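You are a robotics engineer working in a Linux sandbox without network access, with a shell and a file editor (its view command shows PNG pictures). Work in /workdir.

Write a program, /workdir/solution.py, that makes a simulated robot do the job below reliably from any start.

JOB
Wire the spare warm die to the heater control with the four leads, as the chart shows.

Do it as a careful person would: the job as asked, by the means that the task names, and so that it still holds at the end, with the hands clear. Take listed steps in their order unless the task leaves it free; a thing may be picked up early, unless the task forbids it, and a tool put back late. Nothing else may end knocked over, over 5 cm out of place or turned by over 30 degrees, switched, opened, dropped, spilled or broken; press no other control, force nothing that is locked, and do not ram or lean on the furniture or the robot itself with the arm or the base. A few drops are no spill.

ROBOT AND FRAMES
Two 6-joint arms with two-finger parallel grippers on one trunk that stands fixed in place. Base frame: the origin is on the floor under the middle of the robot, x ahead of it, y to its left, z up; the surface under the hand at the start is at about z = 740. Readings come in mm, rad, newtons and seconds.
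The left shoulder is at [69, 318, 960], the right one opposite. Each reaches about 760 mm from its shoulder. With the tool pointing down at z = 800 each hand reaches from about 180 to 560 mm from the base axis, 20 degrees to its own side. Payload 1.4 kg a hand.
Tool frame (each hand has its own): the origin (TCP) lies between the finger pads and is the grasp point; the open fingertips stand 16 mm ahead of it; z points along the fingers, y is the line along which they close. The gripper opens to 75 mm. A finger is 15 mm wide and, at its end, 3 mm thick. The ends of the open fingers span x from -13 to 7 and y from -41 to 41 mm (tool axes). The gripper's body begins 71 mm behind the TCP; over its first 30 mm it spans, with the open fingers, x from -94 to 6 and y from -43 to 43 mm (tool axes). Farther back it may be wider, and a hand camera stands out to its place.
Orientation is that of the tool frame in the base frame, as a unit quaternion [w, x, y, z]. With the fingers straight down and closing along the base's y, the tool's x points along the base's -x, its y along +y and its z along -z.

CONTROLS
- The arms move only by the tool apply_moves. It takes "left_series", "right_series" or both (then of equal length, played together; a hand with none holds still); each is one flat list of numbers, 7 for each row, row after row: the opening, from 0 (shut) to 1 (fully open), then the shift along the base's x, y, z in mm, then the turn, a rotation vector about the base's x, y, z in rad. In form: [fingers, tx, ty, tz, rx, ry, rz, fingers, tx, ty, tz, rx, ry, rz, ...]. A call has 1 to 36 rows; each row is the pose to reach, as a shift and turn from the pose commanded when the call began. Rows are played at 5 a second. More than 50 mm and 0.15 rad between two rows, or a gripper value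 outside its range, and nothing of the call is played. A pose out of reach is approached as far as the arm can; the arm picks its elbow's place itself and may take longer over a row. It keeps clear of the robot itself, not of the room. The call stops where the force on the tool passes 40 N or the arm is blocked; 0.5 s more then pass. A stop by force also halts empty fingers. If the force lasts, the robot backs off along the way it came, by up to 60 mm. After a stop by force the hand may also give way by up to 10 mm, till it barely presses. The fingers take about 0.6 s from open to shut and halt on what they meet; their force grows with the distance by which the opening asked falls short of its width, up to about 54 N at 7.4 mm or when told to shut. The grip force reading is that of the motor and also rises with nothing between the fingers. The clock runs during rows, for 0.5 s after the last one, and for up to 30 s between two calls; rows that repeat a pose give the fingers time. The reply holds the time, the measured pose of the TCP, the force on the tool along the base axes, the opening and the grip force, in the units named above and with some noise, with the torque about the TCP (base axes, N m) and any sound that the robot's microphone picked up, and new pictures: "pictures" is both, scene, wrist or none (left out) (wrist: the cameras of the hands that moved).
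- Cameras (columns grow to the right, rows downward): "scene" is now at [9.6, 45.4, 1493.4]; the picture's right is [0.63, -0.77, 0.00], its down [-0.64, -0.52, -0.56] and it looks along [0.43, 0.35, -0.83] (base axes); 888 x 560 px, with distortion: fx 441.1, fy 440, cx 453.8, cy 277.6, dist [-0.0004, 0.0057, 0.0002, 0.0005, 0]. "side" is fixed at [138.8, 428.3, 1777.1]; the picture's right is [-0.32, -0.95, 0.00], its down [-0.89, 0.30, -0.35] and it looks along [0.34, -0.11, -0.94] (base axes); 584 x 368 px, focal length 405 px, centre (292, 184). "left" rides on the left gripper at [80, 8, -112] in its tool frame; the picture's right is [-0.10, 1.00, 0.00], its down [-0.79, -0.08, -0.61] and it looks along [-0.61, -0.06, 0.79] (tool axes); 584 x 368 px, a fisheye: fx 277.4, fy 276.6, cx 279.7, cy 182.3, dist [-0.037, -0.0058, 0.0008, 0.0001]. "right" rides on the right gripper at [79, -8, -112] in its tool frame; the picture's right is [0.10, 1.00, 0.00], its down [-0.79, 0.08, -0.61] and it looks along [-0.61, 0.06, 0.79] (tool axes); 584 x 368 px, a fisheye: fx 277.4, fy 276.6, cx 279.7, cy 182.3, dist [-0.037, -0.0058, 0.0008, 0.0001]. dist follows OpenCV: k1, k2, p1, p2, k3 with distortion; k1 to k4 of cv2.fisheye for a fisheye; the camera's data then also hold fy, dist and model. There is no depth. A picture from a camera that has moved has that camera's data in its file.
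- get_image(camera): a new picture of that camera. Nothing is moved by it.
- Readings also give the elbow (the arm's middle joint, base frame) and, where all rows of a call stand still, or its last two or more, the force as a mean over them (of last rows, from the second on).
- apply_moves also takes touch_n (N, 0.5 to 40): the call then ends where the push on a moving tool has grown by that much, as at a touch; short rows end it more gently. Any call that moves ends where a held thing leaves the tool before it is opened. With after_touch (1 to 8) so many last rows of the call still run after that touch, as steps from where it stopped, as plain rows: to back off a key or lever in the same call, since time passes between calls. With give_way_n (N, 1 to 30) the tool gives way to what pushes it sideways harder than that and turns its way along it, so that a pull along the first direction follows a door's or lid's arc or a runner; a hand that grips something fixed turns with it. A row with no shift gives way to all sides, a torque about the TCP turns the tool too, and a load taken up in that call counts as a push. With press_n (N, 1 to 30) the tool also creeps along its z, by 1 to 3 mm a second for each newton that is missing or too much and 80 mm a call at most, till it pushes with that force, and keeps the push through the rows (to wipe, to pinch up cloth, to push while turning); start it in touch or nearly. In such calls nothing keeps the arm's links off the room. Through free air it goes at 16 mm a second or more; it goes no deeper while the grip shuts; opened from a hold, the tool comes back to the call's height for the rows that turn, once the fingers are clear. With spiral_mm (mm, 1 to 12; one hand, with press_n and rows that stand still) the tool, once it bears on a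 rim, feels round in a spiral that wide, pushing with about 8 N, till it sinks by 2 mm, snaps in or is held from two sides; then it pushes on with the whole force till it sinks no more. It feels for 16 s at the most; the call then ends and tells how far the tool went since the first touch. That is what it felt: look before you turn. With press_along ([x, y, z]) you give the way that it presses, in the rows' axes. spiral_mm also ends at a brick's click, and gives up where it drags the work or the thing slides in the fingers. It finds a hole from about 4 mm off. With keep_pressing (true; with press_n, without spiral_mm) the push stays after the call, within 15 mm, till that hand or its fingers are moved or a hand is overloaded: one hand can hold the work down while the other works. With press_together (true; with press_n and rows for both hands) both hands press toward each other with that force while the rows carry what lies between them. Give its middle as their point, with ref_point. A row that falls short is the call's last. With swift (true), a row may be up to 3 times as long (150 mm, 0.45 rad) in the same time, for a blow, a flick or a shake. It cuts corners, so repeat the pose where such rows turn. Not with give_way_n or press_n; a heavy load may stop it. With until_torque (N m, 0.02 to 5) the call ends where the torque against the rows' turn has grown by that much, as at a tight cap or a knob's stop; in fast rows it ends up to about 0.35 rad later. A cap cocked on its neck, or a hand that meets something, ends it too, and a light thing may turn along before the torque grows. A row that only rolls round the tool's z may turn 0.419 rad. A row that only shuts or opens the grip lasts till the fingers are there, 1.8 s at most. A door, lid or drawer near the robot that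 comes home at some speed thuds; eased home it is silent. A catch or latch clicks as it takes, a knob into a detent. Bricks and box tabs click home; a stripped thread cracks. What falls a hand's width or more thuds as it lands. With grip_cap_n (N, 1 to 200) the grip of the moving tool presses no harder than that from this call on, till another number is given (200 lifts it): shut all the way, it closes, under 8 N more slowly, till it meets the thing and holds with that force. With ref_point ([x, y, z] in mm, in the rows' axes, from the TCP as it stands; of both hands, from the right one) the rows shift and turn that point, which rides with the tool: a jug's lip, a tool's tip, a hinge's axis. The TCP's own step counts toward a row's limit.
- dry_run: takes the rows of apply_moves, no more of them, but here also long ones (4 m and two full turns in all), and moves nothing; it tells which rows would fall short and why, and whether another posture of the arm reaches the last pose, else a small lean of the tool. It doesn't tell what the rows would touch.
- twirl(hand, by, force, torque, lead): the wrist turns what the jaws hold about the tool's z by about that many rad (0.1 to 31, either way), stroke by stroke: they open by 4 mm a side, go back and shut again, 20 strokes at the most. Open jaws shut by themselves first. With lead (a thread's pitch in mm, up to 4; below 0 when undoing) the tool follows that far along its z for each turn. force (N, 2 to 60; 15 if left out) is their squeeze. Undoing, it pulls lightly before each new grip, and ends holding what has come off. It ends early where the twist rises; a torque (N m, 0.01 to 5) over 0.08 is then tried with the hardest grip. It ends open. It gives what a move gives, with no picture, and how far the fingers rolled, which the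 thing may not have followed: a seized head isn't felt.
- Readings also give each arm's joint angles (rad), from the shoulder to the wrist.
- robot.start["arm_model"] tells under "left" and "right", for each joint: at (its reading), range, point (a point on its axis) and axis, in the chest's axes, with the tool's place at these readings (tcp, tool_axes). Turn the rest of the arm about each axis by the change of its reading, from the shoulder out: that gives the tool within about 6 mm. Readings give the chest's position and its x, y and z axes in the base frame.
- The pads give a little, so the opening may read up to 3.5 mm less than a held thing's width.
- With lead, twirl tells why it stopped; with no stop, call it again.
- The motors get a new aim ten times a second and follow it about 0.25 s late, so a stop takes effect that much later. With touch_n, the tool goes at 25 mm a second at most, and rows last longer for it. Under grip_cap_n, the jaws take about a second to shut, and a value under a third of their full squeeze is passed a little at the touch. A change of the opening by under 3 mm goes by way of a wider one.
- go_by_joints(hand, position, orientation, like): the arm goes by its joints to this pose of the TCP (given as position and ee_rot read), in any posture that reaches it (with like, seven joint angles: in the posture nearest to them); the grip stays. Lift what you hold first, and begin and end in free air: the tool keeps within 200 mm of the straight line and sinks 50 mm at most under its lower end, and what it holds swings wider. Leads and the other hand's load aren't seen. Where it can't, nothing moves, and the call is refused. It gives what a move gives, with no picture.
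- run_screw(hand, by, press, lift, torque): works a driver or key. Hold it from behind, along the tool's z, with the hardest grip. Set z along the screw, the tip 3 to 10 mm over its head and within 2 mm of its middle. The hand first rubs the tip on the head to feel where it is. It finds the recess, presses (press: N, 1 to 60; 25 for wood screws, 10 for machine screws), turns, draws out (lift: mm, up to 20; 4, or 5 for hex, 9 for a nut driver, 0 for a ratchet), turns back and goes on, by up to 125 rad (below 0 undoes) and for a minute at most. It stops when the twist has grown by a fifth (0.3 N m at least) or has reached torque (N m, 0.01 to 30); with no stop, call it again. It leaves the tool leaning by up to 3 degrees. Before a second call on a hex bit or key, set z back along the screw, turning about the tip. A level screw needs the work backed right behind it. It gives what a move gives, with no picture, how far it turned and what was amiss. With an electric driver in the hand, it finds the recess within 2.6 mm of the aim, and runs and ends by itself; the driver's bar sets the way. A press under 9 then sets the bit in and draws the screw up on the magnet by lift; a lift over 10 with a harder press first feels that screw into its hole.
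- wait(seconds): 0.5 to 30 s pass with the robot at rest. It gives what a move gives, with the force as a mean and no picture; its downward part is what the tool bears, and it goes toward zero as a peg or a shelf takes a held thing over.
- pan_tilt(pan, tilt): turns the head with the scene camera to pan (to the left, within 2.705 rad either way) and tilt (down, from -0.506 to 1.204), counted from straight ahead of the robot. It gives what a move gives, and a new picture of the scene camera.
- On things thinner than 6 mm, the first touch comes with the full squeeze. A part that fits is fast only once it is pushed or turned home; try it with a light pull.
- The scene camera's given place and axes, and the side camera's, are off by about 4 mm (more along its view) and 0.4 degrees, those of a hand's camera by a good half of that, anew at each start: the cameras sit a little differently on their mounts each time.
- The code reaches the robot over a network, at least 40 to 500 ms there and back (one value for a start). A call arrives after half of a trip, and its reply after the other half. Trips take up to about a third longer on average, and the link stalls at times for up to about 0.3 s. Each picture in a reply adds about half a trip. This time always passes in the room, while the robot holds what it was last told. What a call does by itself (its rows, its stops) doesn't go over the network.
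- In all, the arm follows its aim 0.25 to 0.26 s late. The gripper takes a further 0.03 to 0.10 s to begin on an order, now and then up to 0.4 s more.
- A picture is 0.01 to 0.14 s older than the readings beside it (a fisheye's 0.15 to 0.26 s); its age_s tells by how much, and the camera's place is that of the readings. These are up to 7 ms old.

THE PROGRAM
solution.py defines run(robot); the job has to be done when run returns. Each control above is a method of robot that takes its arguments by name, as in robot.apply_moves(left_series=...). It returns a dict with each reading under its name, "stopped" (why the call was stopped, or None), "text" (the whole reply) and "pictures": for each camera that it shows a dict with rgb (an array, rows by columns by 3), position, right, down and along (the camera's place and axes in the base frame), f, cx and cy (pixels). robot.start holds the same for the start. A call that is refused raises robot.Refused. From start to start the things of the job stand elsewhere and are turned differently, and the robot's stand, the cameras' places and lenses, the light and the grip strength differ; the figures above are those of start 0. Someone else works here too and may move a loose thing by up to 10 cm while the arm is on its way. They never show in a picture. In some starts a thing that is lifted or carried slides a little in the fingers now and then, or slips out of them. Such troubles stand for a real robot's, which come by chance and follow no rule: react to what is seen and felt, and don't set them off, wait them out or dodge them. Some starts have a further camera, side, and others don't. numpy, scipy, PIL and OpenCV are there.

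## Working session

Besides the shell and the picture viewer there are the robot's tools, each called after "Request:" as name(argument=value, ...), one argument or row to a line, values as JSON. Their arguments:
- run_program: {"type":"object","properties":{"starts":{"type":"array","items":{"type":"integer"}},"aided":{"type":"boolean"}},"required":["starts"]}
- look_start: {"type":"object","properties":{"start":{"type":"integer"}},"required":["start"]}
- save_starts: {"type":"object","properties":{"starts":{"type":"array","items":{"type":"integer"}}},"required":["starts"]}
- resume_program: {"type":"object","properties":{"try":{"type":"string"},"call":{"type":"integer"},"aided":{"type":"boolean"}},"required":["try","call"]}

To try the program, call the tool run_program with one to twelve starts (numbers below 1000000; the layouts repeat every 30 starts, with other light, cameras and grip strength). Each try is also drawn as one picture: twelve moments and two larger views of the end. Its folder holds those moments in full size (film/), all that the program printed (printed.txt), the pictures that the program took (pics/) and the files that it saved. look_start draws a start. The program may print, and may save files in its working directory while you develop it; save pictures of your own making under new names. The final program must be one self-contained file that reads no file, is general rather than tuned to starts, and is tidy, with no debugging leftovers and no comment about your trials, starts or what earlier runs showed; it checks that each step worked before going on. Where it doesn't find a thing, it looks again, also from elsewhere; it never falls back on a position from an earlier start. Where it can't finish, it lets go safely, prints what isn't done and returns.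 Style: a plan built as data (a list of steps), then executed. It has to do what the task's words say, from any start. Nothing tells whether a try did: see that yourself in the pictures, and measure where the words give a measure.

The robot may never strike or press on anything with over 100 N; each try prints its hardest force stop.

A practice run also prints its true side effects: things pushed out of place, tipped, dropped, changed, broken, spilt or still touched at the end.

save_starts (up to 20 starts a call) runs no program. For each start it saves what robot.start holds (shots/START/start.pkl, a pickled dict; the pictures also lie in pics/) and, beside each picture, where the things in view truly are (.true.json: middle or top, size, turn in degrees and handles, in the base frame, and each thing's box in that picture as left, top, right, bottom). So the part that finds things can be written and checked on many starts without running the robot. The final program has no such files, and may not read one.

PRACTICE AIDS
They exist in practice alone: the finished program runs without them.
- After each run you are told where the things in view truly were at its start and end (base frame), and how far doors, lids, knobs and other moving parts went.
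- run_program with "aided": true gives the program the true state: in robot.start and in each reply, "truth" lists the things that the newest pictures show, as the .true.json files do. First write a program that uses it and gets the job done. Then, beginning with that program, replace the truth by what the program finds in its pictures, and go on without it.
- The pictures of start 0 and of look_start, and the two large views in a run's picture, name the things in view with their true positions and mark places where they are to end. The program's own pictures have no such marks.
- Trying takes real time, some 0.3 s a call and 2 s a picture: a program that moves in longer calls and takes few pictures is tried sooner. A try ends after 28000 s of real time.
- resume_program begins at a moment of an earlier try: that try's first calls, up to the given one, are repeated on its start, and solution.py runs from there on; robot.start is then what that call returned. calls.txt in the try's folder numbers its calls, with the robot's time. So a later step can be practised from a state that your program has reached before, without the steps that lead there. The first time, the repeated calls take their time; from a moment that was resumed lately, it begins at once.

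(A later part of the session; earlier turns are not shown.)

View /workdir/tmp/a.png

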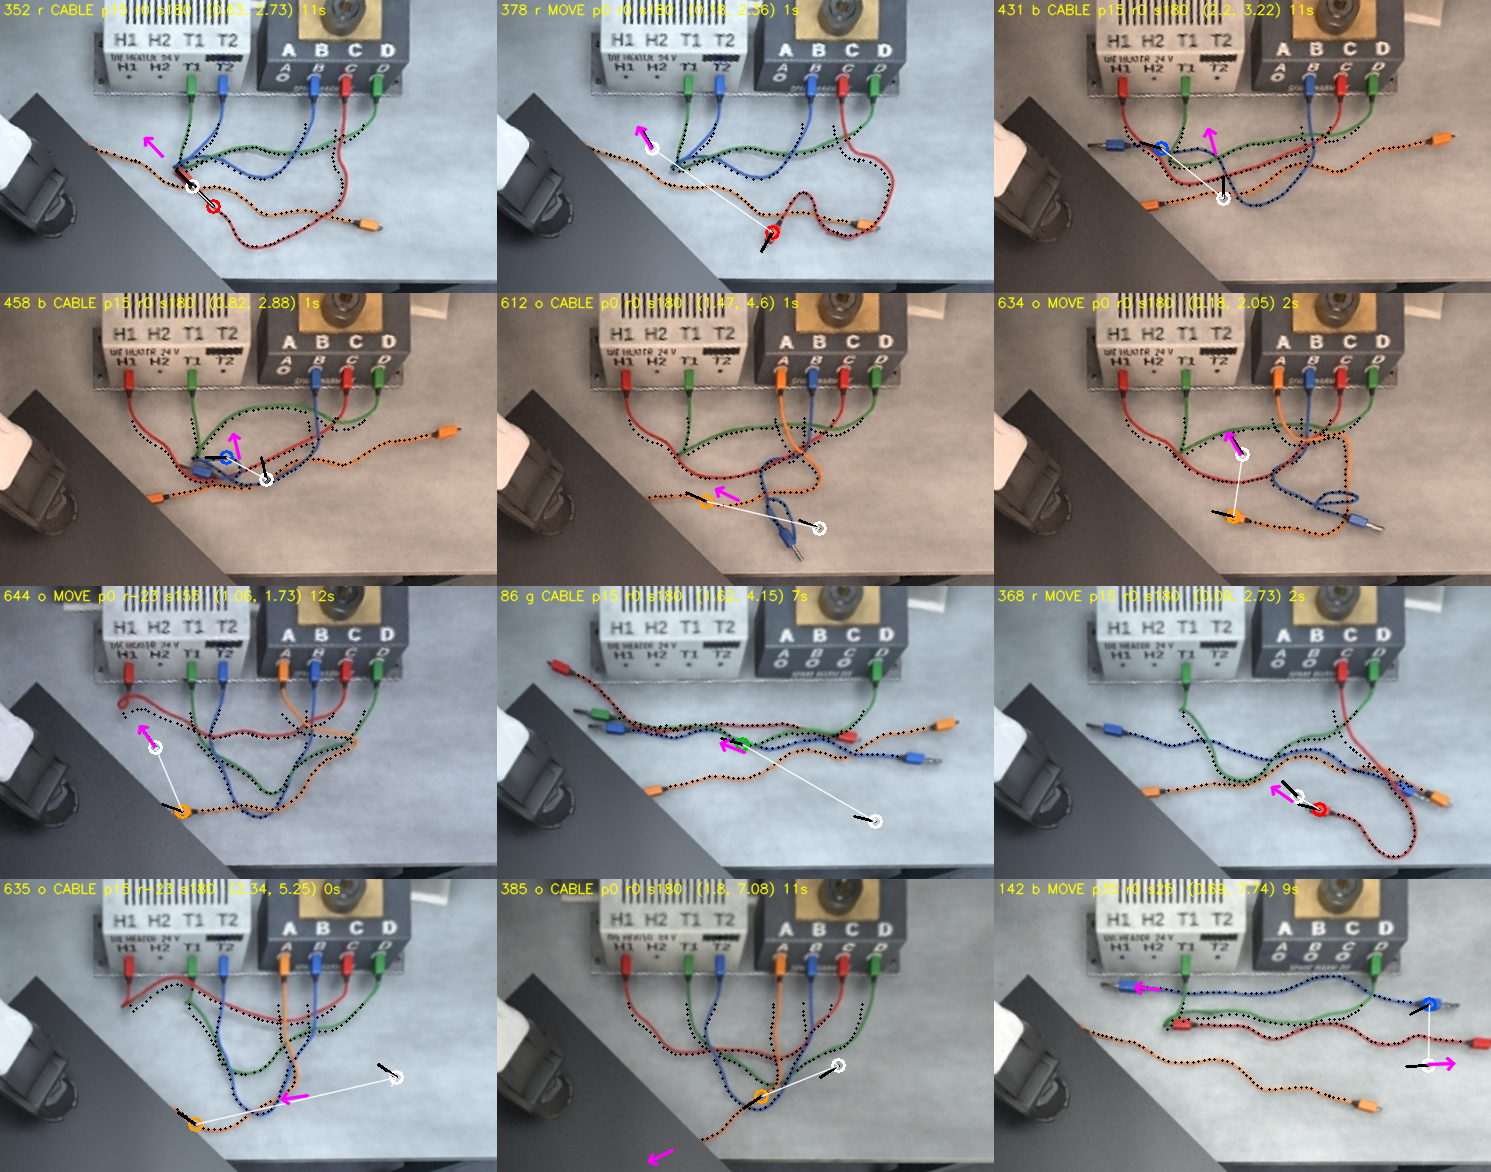

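Request:
run_program(
  starts=[255,256,264,285,286,294,259,265,243,268,241,250],
  aided=true,
)

```text
start 255: the program ran to its end; ended at 1073 s after 641 calls; force stops 1, the hardest at 40 N; side effects: none; picture: runs/044_start255/film.png
truly, at the start (base frame, mm): red lead middle [341.0, 284.0, 746.0]; red plug middle [236.0, 496.0, 747.0], turned 148.0 degrees; red plug middle [477.0, 81.0, 747.0], turned 125.0 degrees; orange lead middle [398.0, 112.0, 743.0]; orange plug middle [197.0, 242.0, 747.0], turned 169.0 degrees; orange plug middle [599.0, -17.0, 747.0], turned -63.0 degrees; green lead middle [346.0, 286.0, 743.0]; green plug middle [158.0, 450.0, 747.0], turned 129.0 degrees; green plug middle [534.0, 121.0, 747.0], turned -38.0 degrees; blue lead middle [380.0, 170.0, 744.0]; blue plug middle [220.0, 363.0, 747.0], turned 98.0 degrees; blue plug middle [533.0, -28.0, 747.0], turned -51.0 degrees; wiring chart middle [687.0, 336.0, 903.0], turned -54.0 degrees
truly, at the end (base frame, mm): red lead middle [335.0, 202.0, 765.0]; red plug middle [286.0, 385.0, 785.0], turned -44.0 degrees; red plug middle [521.0, 151.0, 785.0], turned -75.0 degrees; orange lead middle [315.0, 190.0, 765.0]; orange plug middle [320.0, 351.0, 786.0], turned -31.0 degrees; orange plug middle [453.0, 218.0, 785.0], turned 13.0 degrees; green lead middle [380.0, 143.0, 760.0]; green plug middle [361.0, 324.0, 785.0], turned 171.0 degrees; green plug middle [562.0, 124.0, 785.0], turned -57.0 degrees; blue lead middle [350.0, 144.0, 761.0]; blue plug middle [395.0, 291.0, 785.0], turned -70.0 degrees; blue plug middle [494.0, 191.0, 785.0], turned -127.0 degrees
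All four leads are plugged in as the chart shows. calls 641 cpu 55

start 256: the program ran to its end; ended at 2692 s after 1401 calls; force stops 0; side effects: none; picture: runs/044_start256/film.png
truly, at the start (base frame, mm): red lead middle [460.0, 100.0, 743.0]; red plug middle [308.0, 285.0, 747.0], turned 167.0 degrees; red plug middle [614.0, -83.0, 747.0], turned -97.0 degrees; orange lead middle [298.0, 181.0, 743.0]; orange plug middle [179.0, 389.0, 747.0], turned 147.0 degrees; orange plug middle [418.0, -27.0, 747.0], turned -99.0 degrees; green lead middle [320.0, 340.0, 743.0]; green plug middle [207.0, 562.0, 747.0], turned -106.0 degrees; green plug middle [477.0, 141.0, 747.0], turned 155.0 degrees; blue lead middle [454.0, 200.0, 743.0]; blue plug middle [279.0, 382.0, 747.0], turned -49.0 degrees; blue plug middle [610.0, 8.0, 747.0], turned 144.0 degrees; wiring chart middle [629.0, 394.0, 903.0], turned -44.0 degrees
truly, at the end (base frame, mm): red lead middle [337.0, 208.0, 760.0]; red plug middle [286.0, 385.0, 785.0], turned -45.0 degrees; red plug middle [520.0, 151.0, 784.0], turned -118.0 degrees; orange lead middle [329.0, 184.0, 761.0]; orange plug middle [320.0, 351.0, 785.0], turned 158.0 degrees; orange plug middle [451.0, 218.0, 785.0], turned -71.0 degrees; green lead middle [385.0, 206.0, 760.0]; green plug middle [361.0, 325.0, 785.0], turned 148.0 degrees; green plug middle [562.0, 124.0, 785.0], turned -16.0 degrees; blue lead middle [359.0, 204.0, 755.0]; blue plug middle [494.0, 192.0, 785.0], turned -46.0 degrees; blue plug middle [319.0, 174.0, 755.0], turned 179.0 degrees; wiring chart middle [629.0, 394.0, 903.0], turned -44.0 degrees
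CAPPED calls 1401 cpu 160

start 264: the program ran to its end; ended at 861 s after 512 calls; force stops 0; side effects: none; picture: runs/044_start264/film.png
truly, at the start (base frame, mm): red lead middle [452.0, 140.0, 743.0]; red plug middle [254.0, 274.0, 747.0], turned -17.0 degrees; red plug middle [652.0, 7.0, 747.0], turned -80.0 degrees; orange lead middle [335.0, 50.0, 743.0]; orange plug middle [197.0, 246.0, 747.0], turned 152.0 degrees; orange plug middle [475.0, -145.0, 747.0], turned -93.0 degrees; green lead middle [359.0, 314.0, 743.0]; green plug middle [196.0, 504.0, 747.0], turned 132.0 degrees; green plug middle [535.0, 137.0, 747.0], turned -46.0 degrees; blue lead middle [347.0, 146.0, 743.0]; blue plug middle [197.0, 344.0, 747.0], turned -108.0 degrees; blue plug middle [517.0, -40.0, 747.0], turned -112.0 degrees; wiring chart middle [516.0, 469.0, 903.0], turned -46.0 degrees
truly, at the end (base frame, mm): red lead middle [333.0, 208.0, 771.0]; red plug middle [287.0, 384.0, 785.0], turned -39.0 degrees; red plug middle [521.0, 151.0, 785.0], turned -156.0 degrees; orange lead middle [319.0, 193.0, 768.0]; orange plug middle [320.0, 351.0, 785.0], turned -43.0 degrees; orange plug middle [452.0, 218.0, 785.0], turned -74.0 degrees; green lead middle [379.0, 143.0, 762.0]; green plug middle [361.0, 325.0, 785.0], turned -67.0 degrees; green plug middle [562.0, 124.0, 785.0], turned -52.0 degrees; blue lead middle [346.0, 152.0, 763.0]; blue plug middle [395.0, 291.0, 785.0], turned -86.0 degrees; blue plug middle [494.0, 192.0, 785.0], turned -116.0 degrees
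All four leads are plugged in as the chart shows. calls 512 cpu 45

start 285: the program ran to its end; ended at 1121 s after 618 calls; force stops 0; side effects: none; picture: runs/044_start285/film.png
truly, at the start (base frame, mm): red lead middle [341.0, 284.0, 746.0]; red plug middle [236.0, 496.0, 747.0], turned 148.0 degrees; red plug middle [477.0, 81.0, 747.0], turned 125.0 degrees; orange lead middle [398.0, 112.0, 743.0]; orange plug middle [197.0, 242.0, 747.0], turned 169.0 degrees; orange plug middle [599.0, -17.0, 747.0], turned -63.0 degrees; green lead middle [346.0, 286.0, 743.0]; green plug middle [158.0, 450.0, 747.0], turned 129.0 degrees; green plug middle [534.0, 121.0, 747.0], turned -38.0 degrees; blue lead middle [380.0, 170.0, 744.0]; blue plug middle [220.0, 363.0, 747.0], turned 98.0 degrees; blue plug middle [533.0, -28.0, 747.0], turned -51.0 degrees; wiring chart middle [687.0, 336.0, 903.0], turned -54.0 degrees; fuse carton middle [325.0, 792.0, 757.0], turned -39.0 degrees
truly, at the end (base frame, mm): red lead middle [336.0, 200.0, 764.0]; red plug middle [287.0, 384.0, 785.0], turned -41.0 degrees; red plug middle [521.0, 150.0, 785.0], turned -83.0 degrees; orange lead middle [318.0, 190.0, 764.0]; orange plug middle [320.0, 351.0, 786.0], turned -35.0 degrees; orange plug middle [453.0, 218.0, 785.0], turned -144.0 degrees; green lead middle [377.0, 154.0, 760.0]; green plug middle [361.0, 325.0, 785.0], turned 169.0 degrees; green plug middle [562.0, 124.0, 785.0], turned -64.0 degrees; blue lead middle [378.0, 130.0, 762.0]; blue plug middle [395.0, 290.0, 785.0], turned -70.0 degrees; blue plug middle [494.0, 192.0, 785.0], turned -53.0 degrees
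All four leads are plugged in as the chart shows. calls 618 cpu 54

start 286: the program ran to its end; ended at 2240 s after 1227 calls; force stops 0; side effects: none; picture: runs/044_start286/film.png
truly, at the start (base frame, mm): red lead middle [460.0, 100.0, 743.0]; red plug middle [308.0, 285.0, 747.0], turned 167.0 degrees; red plug middle [614.0, -83.0, 747.0], turned -97.0 degrees; orange lead middle [298.0, 181.0, 743.0]; orange plug middle [179.0, 389.0, 747.0], turned 147.0 degrees; orange plug middle [418.0, -27.0, 747.0], turned -99.0 degrees; green lead middle [320.0, 340.0, 743.0]; green plug middle [207.0, 562.0, 747.0], turned -106.0 degrees; green plug middle [477.0, 141.0, 747.0], turned 155.0 degrees; blue lead middle [454.0, 200.0, 743.0]; blue plug middle [279.0, 382.0, 747.0], turned -49.0 degrees; blue plug middle [610.0, 8.0, 747.0], turned 144.0 degrees; wiring chart middle [629.0, 394.0, 903.0], turned -44.0 degrees
truly, at the end (base frame, mm): red lead middle [339.0, 200.0, 760.0]; red plug middle [287.0, 384.0, 785.0], turned -43.0 degrees; red plug middle [521.0, 151.0, 785.0], turned -165.0 degrees; orange lead middle [430.0, 72.0, 786.0]; orange plug middle [371.0, 119.0, 751.0], turned 42.0 degrees; orange plug middle [453.0, 218.0, 785.0], turned -54.0 degrees; green lead middle [384.0, 202.0, 763.0]; green plug middle [361.0, 324.0, 785.0], turned 134.0 degrees; green plug middle [562.0, 124.0, 785.0], turned 9.0 degrees; blue lead middle [351.0, 224.0, 760.0]; blue plug middle [395.0, 291.0, 785.0], turned -56.0 degrees; blue plug middle [494.0, 192.0, 785.0], turned -35.0 degrees
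Not done: orange in H2 calls 1227 cpu 145

start 294: the program ran to its end; ended at 1081 s after 622 calls; force stops 0; side effects: none; picture: runs/044_start294/film.png
truly, at the start (base frame, mm): red lead middle [452.0, 140.0, 743.0]; red plug middle [254.0, 274.0, 747.0], turned -17.0 degrees; red plug middle [652.0, 7.0, 747.0], turned -80.0 degrees; orange lead middle [335.0, 50.0, 743.0]; orange plug middle [197.0, 246.0, 747.0], turned 152.0 degrees; orange plug middle [475.0, -145.0, 747.0], turned -93.0 degrees; green lead middle [359.0, 314.0, 743.0]; green plug middle [196.0, 504.0, 747.0], turned 132.0 degrees; green plug middle [535.0, 137.0, 747.0], turned -46.0 degrees; blue lead middle [347.0, 146.0, 743.0]; blue plug middle [197.0, 344.0, 747.0], turned -108.0 degrees; blue plug middle [517.0, -40.0, 747.0], turned -112.0 degrees; wiring chart middle [516.0, 469.0, 903.0], turned -46.0 degrees
truly, at the end (base frame, mm): red lead middle [338.0, 203.0, 767.0]; red plug middle [286.0, 384.0, 785.0], turned -41.0 degrees; red plug middle [521.0, 150.0, 785.0], turned -138.0 degrees; orange lead middle [319.0, 190.0, 767.0]; orange plug middle [320.0, 351.0, 786.0], turned -22.0 degrees; orange plug middle [453.0, 218.0, 785.0], turned -103.0 degrees; green lead middle [381.0, 144.0, 761.0]; green plug middle [361.0, 324.0, 785.0], turned 169.0 degrees; green plug middle [562.0, 124.0, 785.0], turned 145.0 degrees; blue lead middle [346.0, 152.0, 762.0]; blue plug middle [395.0, 290.0, 785.0], turned -172.0 degrees; blue plug middle [494.0, 192.0, 785.0], turned -176.0 degrees
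All four leads are plugged in as the chart shows. calls 622 cpu 53

start 259: the program ran to its end; ended at 784 s after 470 calls; force stops 0; side effects: none; picture: runs/044_start259/film.png
truly, at the start (base frame, mm): red lead middle [544.0, 41.0, 743.0]; red plug middle [367.0, 201.0, 747.0], turned 155.0 degrees; red plug middle [728.0, -111.0, 747.0], turned -57.0 degrees; orange lead middle [346.0, 50.0, 743.0]; orange plug middle [190.0, 232.0, 747.0], turned 158.0 degrees; orange plug middle [503.0, -131.0, 747.0], turned -88.0 degrees; green lead middle [507.0, 131.0, 745.0]; green plug middle [346.0, 317.0, 747.0], turned 118.0 degrees; green plug middle [649.0, -72.0, 747.0], turned -49.0 degrees; blue lead middle [406.0, 229.0, 743.0]; blue plug middle [221.0, 396.0, 747.0], turned 113.0 degrees; blue plug middle [589.0, 60.0, 747.0], turned -24.0 degrees; wiring chart middle [645.0, 397.0, 903.0], turned -51.0 degrees
truly, at the end (base frame, mm): red lead middle [408.0, 130.0, 769.0]; red plug middle [357.0, 314.0, 785.0], turned 9.0 degrees; red plug middle [592.0, 80.0, 785.0], turned 141.0 degrees; orange lead middle [372.0, 130.0, 765.0]; orange plug middle [391.0, 281.0, 785.0], turned -23.0 degrees; orange plug middle [524.0, 148.0, 785.0], turned -65.0 degrees; green lead middle [451.0, 71.0, 763.0]; green plug middle [432.0, 254.0, 785.0], turned 155.0 degrees; green plug middle [633.0, 53.0, 785.0], turned 136.0 degrees; blue lead middle [426.0, 69.0, 759.0]; blue plug middle [466.0, 220.0, 785.0], turned -53.0 degrees; blue plug middle [565.0, 121.0, 785.0], turned -79.0 degrees
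All four leads are plugged in as the chart shows. calls 470 cpu 43

start 265: the program ran to its end; ended at 761 s after 420 calls; force stops 0; side effects: none; picture: runs/044_start265/film.png
truly, at the start (base frame, mm): red lead middle [488.0, 132.0, 743.0]; red plug middle [296.0, 275.0, 747.0], turned -179.0 degrees; red plug middle [681.0, -10.0, 747.0], turned -83.0 degrees; orange lead middle [512.0, 19.0, 743.0]; orange plug middle [341.0, 188.0, 747.0], turned -82.0 degrees; orange plug middle [686.0, -147.0, 747.0], turned 154.0 degrees; green lead middle [414.0, 241.0, 744.0]; green plug middle [275.0, 449.0, 747.0], turned -54.0 degrees; green plug middle [556.0, 36.0, 747.0], turned -4.0 degrees; blue lead middle [418.0, 84.0, 743.0]; blue plug middle [244.0, 262.0, 747.0], turned 114.0 degrees; blue plug middle [592.0, -94.0, 747.0], turned -32.0 degrees; wiring chart middle [730.0, 346.0, 903.0], turned -49.0 degrees
truly, at the end (base frame, mm): red lead middle [415.0, 131.0, 762.0]; red plug middle [357.0, 314.0, 785.0], turned 83.0 degrees; red plug middle [592.0, 80.0, 785.0], turned 136.0 degrees; orange lead middle [387.0, 125.0, 759.0]; orange plug middle [391.0, 280.0, 785.0], turned 36.0 degrees; orange plug middle [524.0, 148.0, 785.0], turned -142.0 degrees; green lead middle [446.0, 108.0, 765.0]; green plug middle [432.0, 254.0, 785.0], turned -43.0 degrees; green plug middle [633.0, 53.0, 785.0], turned -44.0 degrees; blue lead middle [421.0, 73.0, 763.0]; blue plug middle [466.0, 220.0, 785.0], turned -36.0 degrees; blue plug middle [565.0, 121.0, 785.0], turned 124.0 degrees
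All four leads are plugged in as the chart shows. calls 420 cpu 38

start 243: the program ran to its end; ended at 801 s after 465 calls; force stops 0; side effects: none; picture: runs/044_start243/film.png
truly, at the start (base frame, mm): red lead middle [374.0, 188.0, 743.0]; red plug middle [212.0, 365.0, 747.0], turned 171.0 degrees; red plug middle [537.0, 13.0, 747.0], turned -94.0 degrees; orange lead middle [393.0, -8.0, 743.0]; orange plug middle [238.0, 174.0, 747.0], turned 157.0 degrees; orange plug middle [550.0, -189.0, 747.0], turned -88.0 degrees; green lead middle [437.0, 236.0, 743.0]; green plug middle [274.0, 425.0, 747.0], turned 169.0 degrees; green plug middle [614.0, 59.0, 747.0], turned -46.0 degrees; blue lead middle [382.0, 74.0, 743.0]; blue plug middle [200.0, 246.0, 747.0], turned 114.0 degrees; blue plug middle [563.0, -99.0, 747.0], turned -25.0 degrees; wiring chart middle [611.0, 403.0, 903.0], turned -51.0 degrees
truly, at the end (base frame, mm): red lead middle [410.0, 133.0, 757.0]; red plug middle [357.0, 314.0, 785.0], turned -124.0 degrees; red plug middle [592.0, 79.0, 784.0], turned 155.0 degrees; orange lead middle [374.0, 129.0, 762.0]; orange plug middle [391.0, 280.0, 785.0], turned -104.0 degrees; orange plug middle [524.0, 148.0, 785.0], turned -101.0 degrees; green lead middle [443.0, 81.0, 761.0]; green plug middle [432.0, 254.0, 785.0], turned -88.0 degrees; green plug middle [632.0, 53.0, 785.0], turned 135.0 degrees; blue lead middle [420.0, 75.0, 761.0]; blue plug middle [466.0, 220.0, 785.0], turned -58.0 degrees; blue plug middle [565.0, 121.0, 785.0], turned 160.0 degrees
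All four leads are plugged in as the chart shows. calls 465 cpu 41

start 268: the program ran to its end; ended at 946 s after 552 calls; force stops 0; side effects: none; picture: runs/044_start268/film.png
truly, at the start (base frame, mm): red lead middle [558.0, 108.0, 743.0]; red plug middle [389.0, 278.0, 747.0], turned 173.0 degrees; red plug middle [728.0, -61.0, 747.0], turned -92.0 degrees; orange lead middle [445.0, -47.0, 743.0]; orange plug middle [294.0, 140.0, 747.0], turned 156.0 degrees; orange plug middle [596.0, -233.0, 747.0], turned -90.0 degrees; green lead middle [401.0, 266.0, 743.0]; green plug middle [262.0, 475.0, 747.0], turned -176.0 degrees; green plug middle [567.0, 78.0, 747.0], turned -107.0 degrees; blue lead middle [366.0, 108.0, 743.0]; blue plug middle [202.0, 297.0, 747.0], turned 109.0 degrees; blue plug middle [529.0, -81.0, 747.0], turned -30.0 degrees; wiring chart middle [651.0, 351.0, 903.0], turned -48.0 degrees
truly, at the end (base frame, mm): red lead middle [406.0, 133.0, 766.0]; red plug middle [357.0, 314.0, 785.0], turned -24.0 degrees; red plug middle [591.0, 80.0, 785.0], turned 125.0 degrees; orange lead middle [374.0, 128.0, 763.0]; orange plug middle [391.0, 281.0, 785.0], turned -42.0 degrees; orange plug middle [524.0, 147.0, 784.0], turned -70.0 degrees; green lead middle [450.0, 74.0, 760.0]; green plug middle [432.0, 254.0, 785.0], turned -52.0 degrees; green plug middle [633.0, 53.0, 785.0], turned 136.0 degrees; blue lead middle [420.0, 75.0, 762.0]; blue plug middle [466.0, 220.0, 785.0], turned -66.0 degrees; blue plug middle [565.0, 121.0, 785.0], turned -120.0 degrees
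All four leads are plugged in as the chart shows. calls 552 cpu 52

start 241: the program ran to its end; ended at 2188 s after 1284 calls; force stops 0; side effects: none; picture: runs/044_start241/film.png
truly, at the start (base frame, mm): red lead middle [402.0, 376.0, 744.0]; red plug middle [346.0, 606.0, 747.0], turned 122.0 degrees; red plug middle [445.0, 142.0, 747.0], turned -178.0 degrees; orange lead middle [321.0, 237.0, 743.0]; orange plug middle [294.0, 475.0, 747.0], turned 124.0 degrees; orange plug middle [351.0, -1.0, 747.0], turned -122.0 degrees; green lead middle [518.0, 255.0, 744.0]; green plug middle [475.0, 505.0, 747.0], turned -93.0 degrees; green plug middle [593.0, 19.0, 747.0], turned -126.0 degrees; blue lead middle [415.0, 415.0, 745.0]; blue plug middle [424.0, 662.0, 747.0], turned 17.0 degrees; blue plug middle [381.0, 171.0, 747.0], turned -101.0 degrees
truly, at the end (base frame, mm): red lead middle [436.0, 346.0, 759.0]; red plug middle [524.0, 519.0, 785.0], turned 107.0 degrees; red plug middle [524.0, 188.0, 784.0], turned -167.0 degrees; orange lead middle [412.0, 352.0, 761.0]; orange plug middle [524.0, 472.0, 785.0], turned 106.0 degrees; orange plug middle [525.0, 284.0, 785.0], turned -175.0 degrees; green lead middle [439.0, 249.0, 762.0]; green plug middle [535.0, 424.0, 785.0], turned -129.0 degrees; green plug middle [535.0, 140.0, 785.0], turned -120.0 degrees; blue lead middle [414.0, 289.0, 764.0]; blue plug middle [535.0, 376.0, 785.0], turned -92.0 degrees; blue plug middle [535.0, 236.0, 785.0], turned -90.0 degrees
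All four leads are plugged in as the chart shows. calls 1284 cpu 122

start 250: the program ran to its end; ended at 829 s after 471 calls; force stops 0; side effects: none; picture: runs/044_start250/film.png
truly, at the start (base frame, mm): red lead middle [501.0, 412.0, 744.0]; red plug middle [537.0, 648.0, 747.0], turned 116.0 degrees; red plug middle [468.0, 174.0, 747.0], turned 72.0 degrees; orange lead middle [305.0, 296.0, 743.0]; orange plug middle [313.0, 535.0, 747.0], turned 115.0 degrees; orange plug middle [299.0, 56.0, 747.0], turned -131.0 degrees; green lead middle [477.0, 271.0, 750.0]; green plug middle [528.0, 516.0, 747.0], turned -9.0 degrees; green plug middle [441.0, 24.0, 747.0], turned -6.0 degrees; blue lead middle [406.0, 478.0, 743.0]; blue plug middle [429.0, 727.0, 747.0], turned 62.0 degrees; blue plug middle [380.0, 230.0, 747.0], turned -77.0 degrees
truly, at the end (base frame, mm): red lead middle [436.0, 351.0, 757.0]; red plug middle [524.0, 519.0, 785.0], turned 104.0 degrees; red plug middle [525.0, 188.0, 785.0], turned 155.0 degrees; orange lead middle [405.0, 380.0, 761.0]; orange plug middle [524.0, 472.0, 784.0], turned 167.0 degrees; orange plug middle [524.0, 284.0, 784.0], turned 174.0 degrees; green lead middle [423.0, 274.0, 763.0]; green plug middle [535.0, 424.0, 785.0], turned 131.0 degrees; green plug middle [535.0, 140.0, 785.0], turned 90.0 degrees; blue lead middle [399.0, 307.0, 762.0]; blue plug middle [535.0, 376.0, 785.0], turned -148.0 degrees; blue plug middle [535.0, 236.0, 785.0], turned -163.0 degrees
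All four leads are plugged in as the chart shows. calls 471 cpu 47
```

```bash
cd /workdir; cp -r src tmp/src_v9; python3 dev/sum.py 044 | sed 's/[0-9]*:risk[0-9]* //g' | cut -c1-3500
```

```text
044_start241 34:P g>D 64:<<the green plug sticks in D>> * 94:P g>T1 * 133:P b>T2 * 177:C b 218:M b 239:C b 257:P b>B 264:<<the blue plug does not sit well in the fingers>> 272:P b>B 279:<<the blue plug does not sit well in the fingers>> 287:C b 307:<<Could not plug in the blue lead: it is put off>> 307:P r>H1 * 343:C r 383:P r>C * 423:M b 481:HEARD  pop 483:M b 506:P b>B 514:<<the blue plug does not sit well in the fingers>> 522:P b>B 530:<<the blue plug does not sit well in the fingers>> 539:C b 542:<<the blue lead is not where it was>> 546:C b 565:<<Could not plug in the blue lead: it is put off>> 565:P o>H2 * 601:P o>A * 679:P r>C * 711:C b 750:P b>B 830:<<the blue plug did not go into B>> 841:C b 861:M b 881:P b>B 957:<<the blue plug did not go into B>> 968:M b 989:P b>B 999:<<the blue plug does not sit well in the fingers>> 1007:<<Could not plug in the blue lead: it is put off>> 1007:P b>B 1017:<<the blue plug does not sit well in the fingers>> 1025:C b 1044:P b>B 1126:<<the blue plug did not go into B>> 1140:M b 1161:C b 1205:P b>B * 1284:<<All four leads are plugged in as the chart shows.>>

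044_start243 33:M g 51:C g 69:P g>D roll-25 * 116:C g 139:P g>T1 * 179:P r>H1 * 210:M r 231:P r>C roll-10 * 264:P b>B * 314:M b 336:P b>T2 * 373:M o 394:P o>A * 433:P o>H2 * 465:<<All four leads are plugged in as the chart shows.>>

044_start250 34:P r>H1 * 62:M r 103:P r>C * 140:P g>D * 185:C g 206:P g>T1 213:<<the green plug does not sit well in the fingers>> 221:C g 242:M g 263:P g>T1 * 306:P b>T2 * 357:P b>B * 394:P o>H2 * 432:P o>A * 471:<<All four leads are plugged in as the chart shows.>>

044_start255 32:M g 50:P g>D * 90:C g 112:C g 136:M g 160:P g>T1 * 207:P r>C * 245:C r 266:C r 289:C r 313:P r>H1 roll20 rr rr rr 330:OOR 330:<<the arm did not get where it was sent>> 343:P r>H1 roll20 * 383:M b 405:P b>B * 452:P b>T2 459:STOP  stopped in row 1 (left hand): the force on the tool passed  * 502:P o>A 520:<<the orange plug does not sit well in the fingers>> 531:P o>A * 573:M o 580:<<the orange lead is not properly in the fingers>> 587:C o 608:P o>H2 roll10 * 641:<<All four leads are plugged in as the chart shows.>>

044_start256 34:P g>T1 * 67:M g 87:P g>D * 142:M b 163:M b 183:M b 204:P b>T2 rr rr 207:<<the robot's own body is in the way>> 207:M b 269:P b>B * 317:<<Could not plug in the blue lead: it is put off>> 317:C r 339:P r>C * 379:C r 400:M r 421:C r 443:M r 482:P r>H1 roll20 * 513:M b 587:C b 595:<<the blue lead is not properly in the fingers>> 603:C b 607:<<the blue lead is not where it was>> 612:C b 633:M b 678:<<Could not plug in the blue lead: it is put off>> 678:P o>A * 721:C o 743:P o>H2 * 775:C b 795:C b 820:<<Could not plug in the blue lead: it is put off>> 820:C b 840:M b 886:C b 906:M b 951:M b 983:<<the blue lead is not properly in the fingers>> 991:<<Could not plug in the blue lead: it is put off>> 1053:C b 1073:M b 1095:M b 1138:M b 1189:C b 1227:<<Could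 not plug in the blue lead: it is put off>> 1289:C b 1296:<<the blue lead is not properly in the fingers>> 1303:C b 1306:<<the blue lead is not where it was>> 1310:C b 1313:<<the blue lead is not where it was>> 1317:C b 1320:<<the blue lead is not where it was>> 1324:M b 1365:C b 1384:M b 1384:risk13

044_start259 33:C b 51:P b>B * 87:P b>T2 * 128:P g>T1 * 177:C g 199:P g>D roll-15 * 241:M r 262:P r>C 271:OOR roll-5 * 315:M r 338:P r>H1 * 371:P o>A * 413:M o 417:<<there is no room for the hand at the orange lead>> 417:C o 438:P o>H2 * 470:<<All four leads are plugged in as the chart shows.>>

044_start264 33:M g 51:C g 69:P g>T1 * 99:M g 120:P g>D * 166:C r 187:P r>C * 229:M r 254:P r>H1 roll20 * 286:P b>B * 330:P b>T2 * 373:P o>A * 412:C o 480:P o>H2 roll5 * 512:<<All four leads are plugged in as the chart shows.>>

044_start265 33:P g>T1 * 68:P g>D roll-20 * 119:C r 143:P r>C roll-10 * 177:M r 201:P r>H1 * 235:C o 258:M o 283:P o>A * 315:P o>H2 * 347:P b>B * 386:P b>T2 * 420:<<All four leads are plugged in as the chart shows.>>

044_start268 32:C g 51:M g 69:P g>T1 * 102:C g 124:M g 144:P g>D roll-20 * 185:C r 208:P r>H1 * 244:C r 262:C r 283:M r 302:P r>C roll-10 * 339:P b>T2 343:OOR 346:<<the blue lead is not properly in the fingers>> 353:C b 375:P b>T2 * 422:P b>B * 459:M o 480:P o>A * 521:P o>H2 * 552:<<All four leads are plugged in as the chart shows.>>

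044_start285 32:M g 50:P g>D * 84:C g 106:C g 130:M g 158:M g 177:P g>T1 * 214:C r 233:M r 253:P r>C * 295:P r>H1 roll20 * 325:P b>B * 365:C b 410:P b>T2 * 459:P o>A * 500:C o 553:M o 575:P o>H2 roll10 * 618:<<All four leads are plugged in as the chart shows.>>

044_start286 33:P g>T1 * 65:M g 85:P g>D * 130:M b 151:M b 172:M b 194:P b>T2 199:OOR * 230:P b>B * 276:C r 297:P r>C * 337:C r 360:M r 381:P r>H1 388:<<the red plug does not sit well in the fingers>> 396:C r 417:P r>H1 roll20 * 451:P o>A * 497:<<Could not plug in the orange lead: it is put off>> 497:C o 504:<<the orange lead is not properly in the fingers>> 511:C o 588:C o 615:C o 623:<<the orange lead is not properly in the fingers>> 631:C o 690:<<Could not plug in the orange lead: it is put off>> 690:C o 714:M o 760:C o 781:M o 803:M o 826:C o 871:<<Could not plug in the orange lead: it is put off>> 871:M o 892:M o 915:C o 958:M o 981:C o 1004:C o 1026:M o 1051:<<Could not plug in the orange lead: it is put off>> 1051:C o 1093:C o 1116:M o 1137:C o 1183:C o 1227:<<Could not plug in the orange lead: it is put off>> 1227:<<Not done: orange in H2>>

044_start294 33:M g 50:C g 85:P g>T1 * 120:C g 141:C g 160:P g>D * 202:C r 223:P r>C * 264:M r 288:P r>H1 roll20 * 319:P b>B * 362:C b 386:P b>T2 * 445:P o>A 464:<<the orange plug does not sit well in the fingers>> 475:P o>A * 510:C o 565:M o 587:P o>H2 roll5 * 622:<<All four leads are plugged in as the chart shows.>>
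```

```bash
cd /workdir; cat dev/maps.py | head -40; rm -f tmp/a.png; python3 dev/maps.py 044_start256 100 1000 4 && cp tmp/a.png tmp/a256.png; rm -f tmp/a.png; python3 dev/maps.py 044_start286 440 1227 4 && cp tmp/a.png tmp/a286.png;  rm -f tmp/a.png; python3 dev/maps.py 044_start241 130 1284 4 && cp tmp/a.png tmp/a241.png; ls -la tmp/a2*.png
```

```text
"""maps.py run from to [cols]: top-down maps of the surveys with the moves that followed"""
import sys,re; sys.path.insert(0,'/workdir/dev')
from tools import *
S=lib(); DEG=S.DEG
run,lo,hi=sys.argv[1],int(sys.argv[2]),int(sys.argv[3]); cols=int(sys.argv[4]) if len(sys.argv)>4 else 3
lines={}
for l in open(f'/workdir/runs/{run}/debug.txt'):
    m=re.match(r'\[(\d+)\]\s+(PLUG|CABLE|MOVEPLUG) (\w+) (.*)',l)
    if m: lines[int(m.group(1))]=m.groups()[1:]
ims=[]; k=0.62 if cols>2 else .85; half=(400,235); cx=int(os.environ.get("CX",-85)); half=(400,235) if cx==-85 else (400,270)
C={'red':(0,0,255),'orange':(0,160,255),'green':(0,200,0),'blue':(255,80,0)}
for n,tag,d in entries(run):
    if n>hi: break
    if tag=='pan_tilt': view=S.View(d[1]['pictures']['scene'])
    if tag=='survey' and n>=lo and (n in lines or '-a' in sys.argv):
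        rig=d[0]; im,_=S.bench_map(view,view.rgb,4,S.carry(rig,(cx,0,0)),half,k,S.yaw_of(rig)); im=im[:,:,::-1].copy()
        px=lambda x,y:(int((half[0]-y)*k),int((half[1]-x+cx)*k))
        t=str(n)
        if n in lines:
            kind,c,rest=lines[n]; A=[np.array(a.split(),float) for a in re.findall(r'\[([-\d. ]+)\]',rest)]; t+=' '+kind+' '+c
            sk=int(re.search(r'style \S+ \S+ (\S+)',rest).group(1)) if 'style' in rest else 0
            def hand(a,col): cv2.circle(im,px(*a[:2]),6,col,2); cv2.line(im,px(*a[:2]),px(a[0]-35*np.cos((a[2]+sk)*DEG),a[1]-35*np.sin((a[2]+sk)*DEG)),(0,0,0),2)
            hand(A[0],C[c])
            if kind!='PLUG':
                hand(A[1],(255,255,255)); cv2.arrowedLine(im,px(*A[0][:2]),px(*A[1][:2]),(255,255,255),1,cv2.LINE_AA,tipLength=.05); e=A[2]
                cv2.arrowedLine(im,px(*e[:2]),px(e[0]+40*np.cos(e[2]*DEG),e[1]+40*np.sin(e[2]*DEG)),(255,0,255),2,cv2.LINE_AA,tipLength=.3)
        ims.append(label(im,t))
sheet(ims,cols)
-rw-r--r-- 1 agent agent 7241049 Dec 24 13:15 tmp/a241.png
-rw-r--r-- 1 agent agent 7914405 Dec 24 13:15 tmp/a256.png
-rw-r--r-- 1 agent agent 6187579 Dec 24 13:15 tmp/a286.png
```

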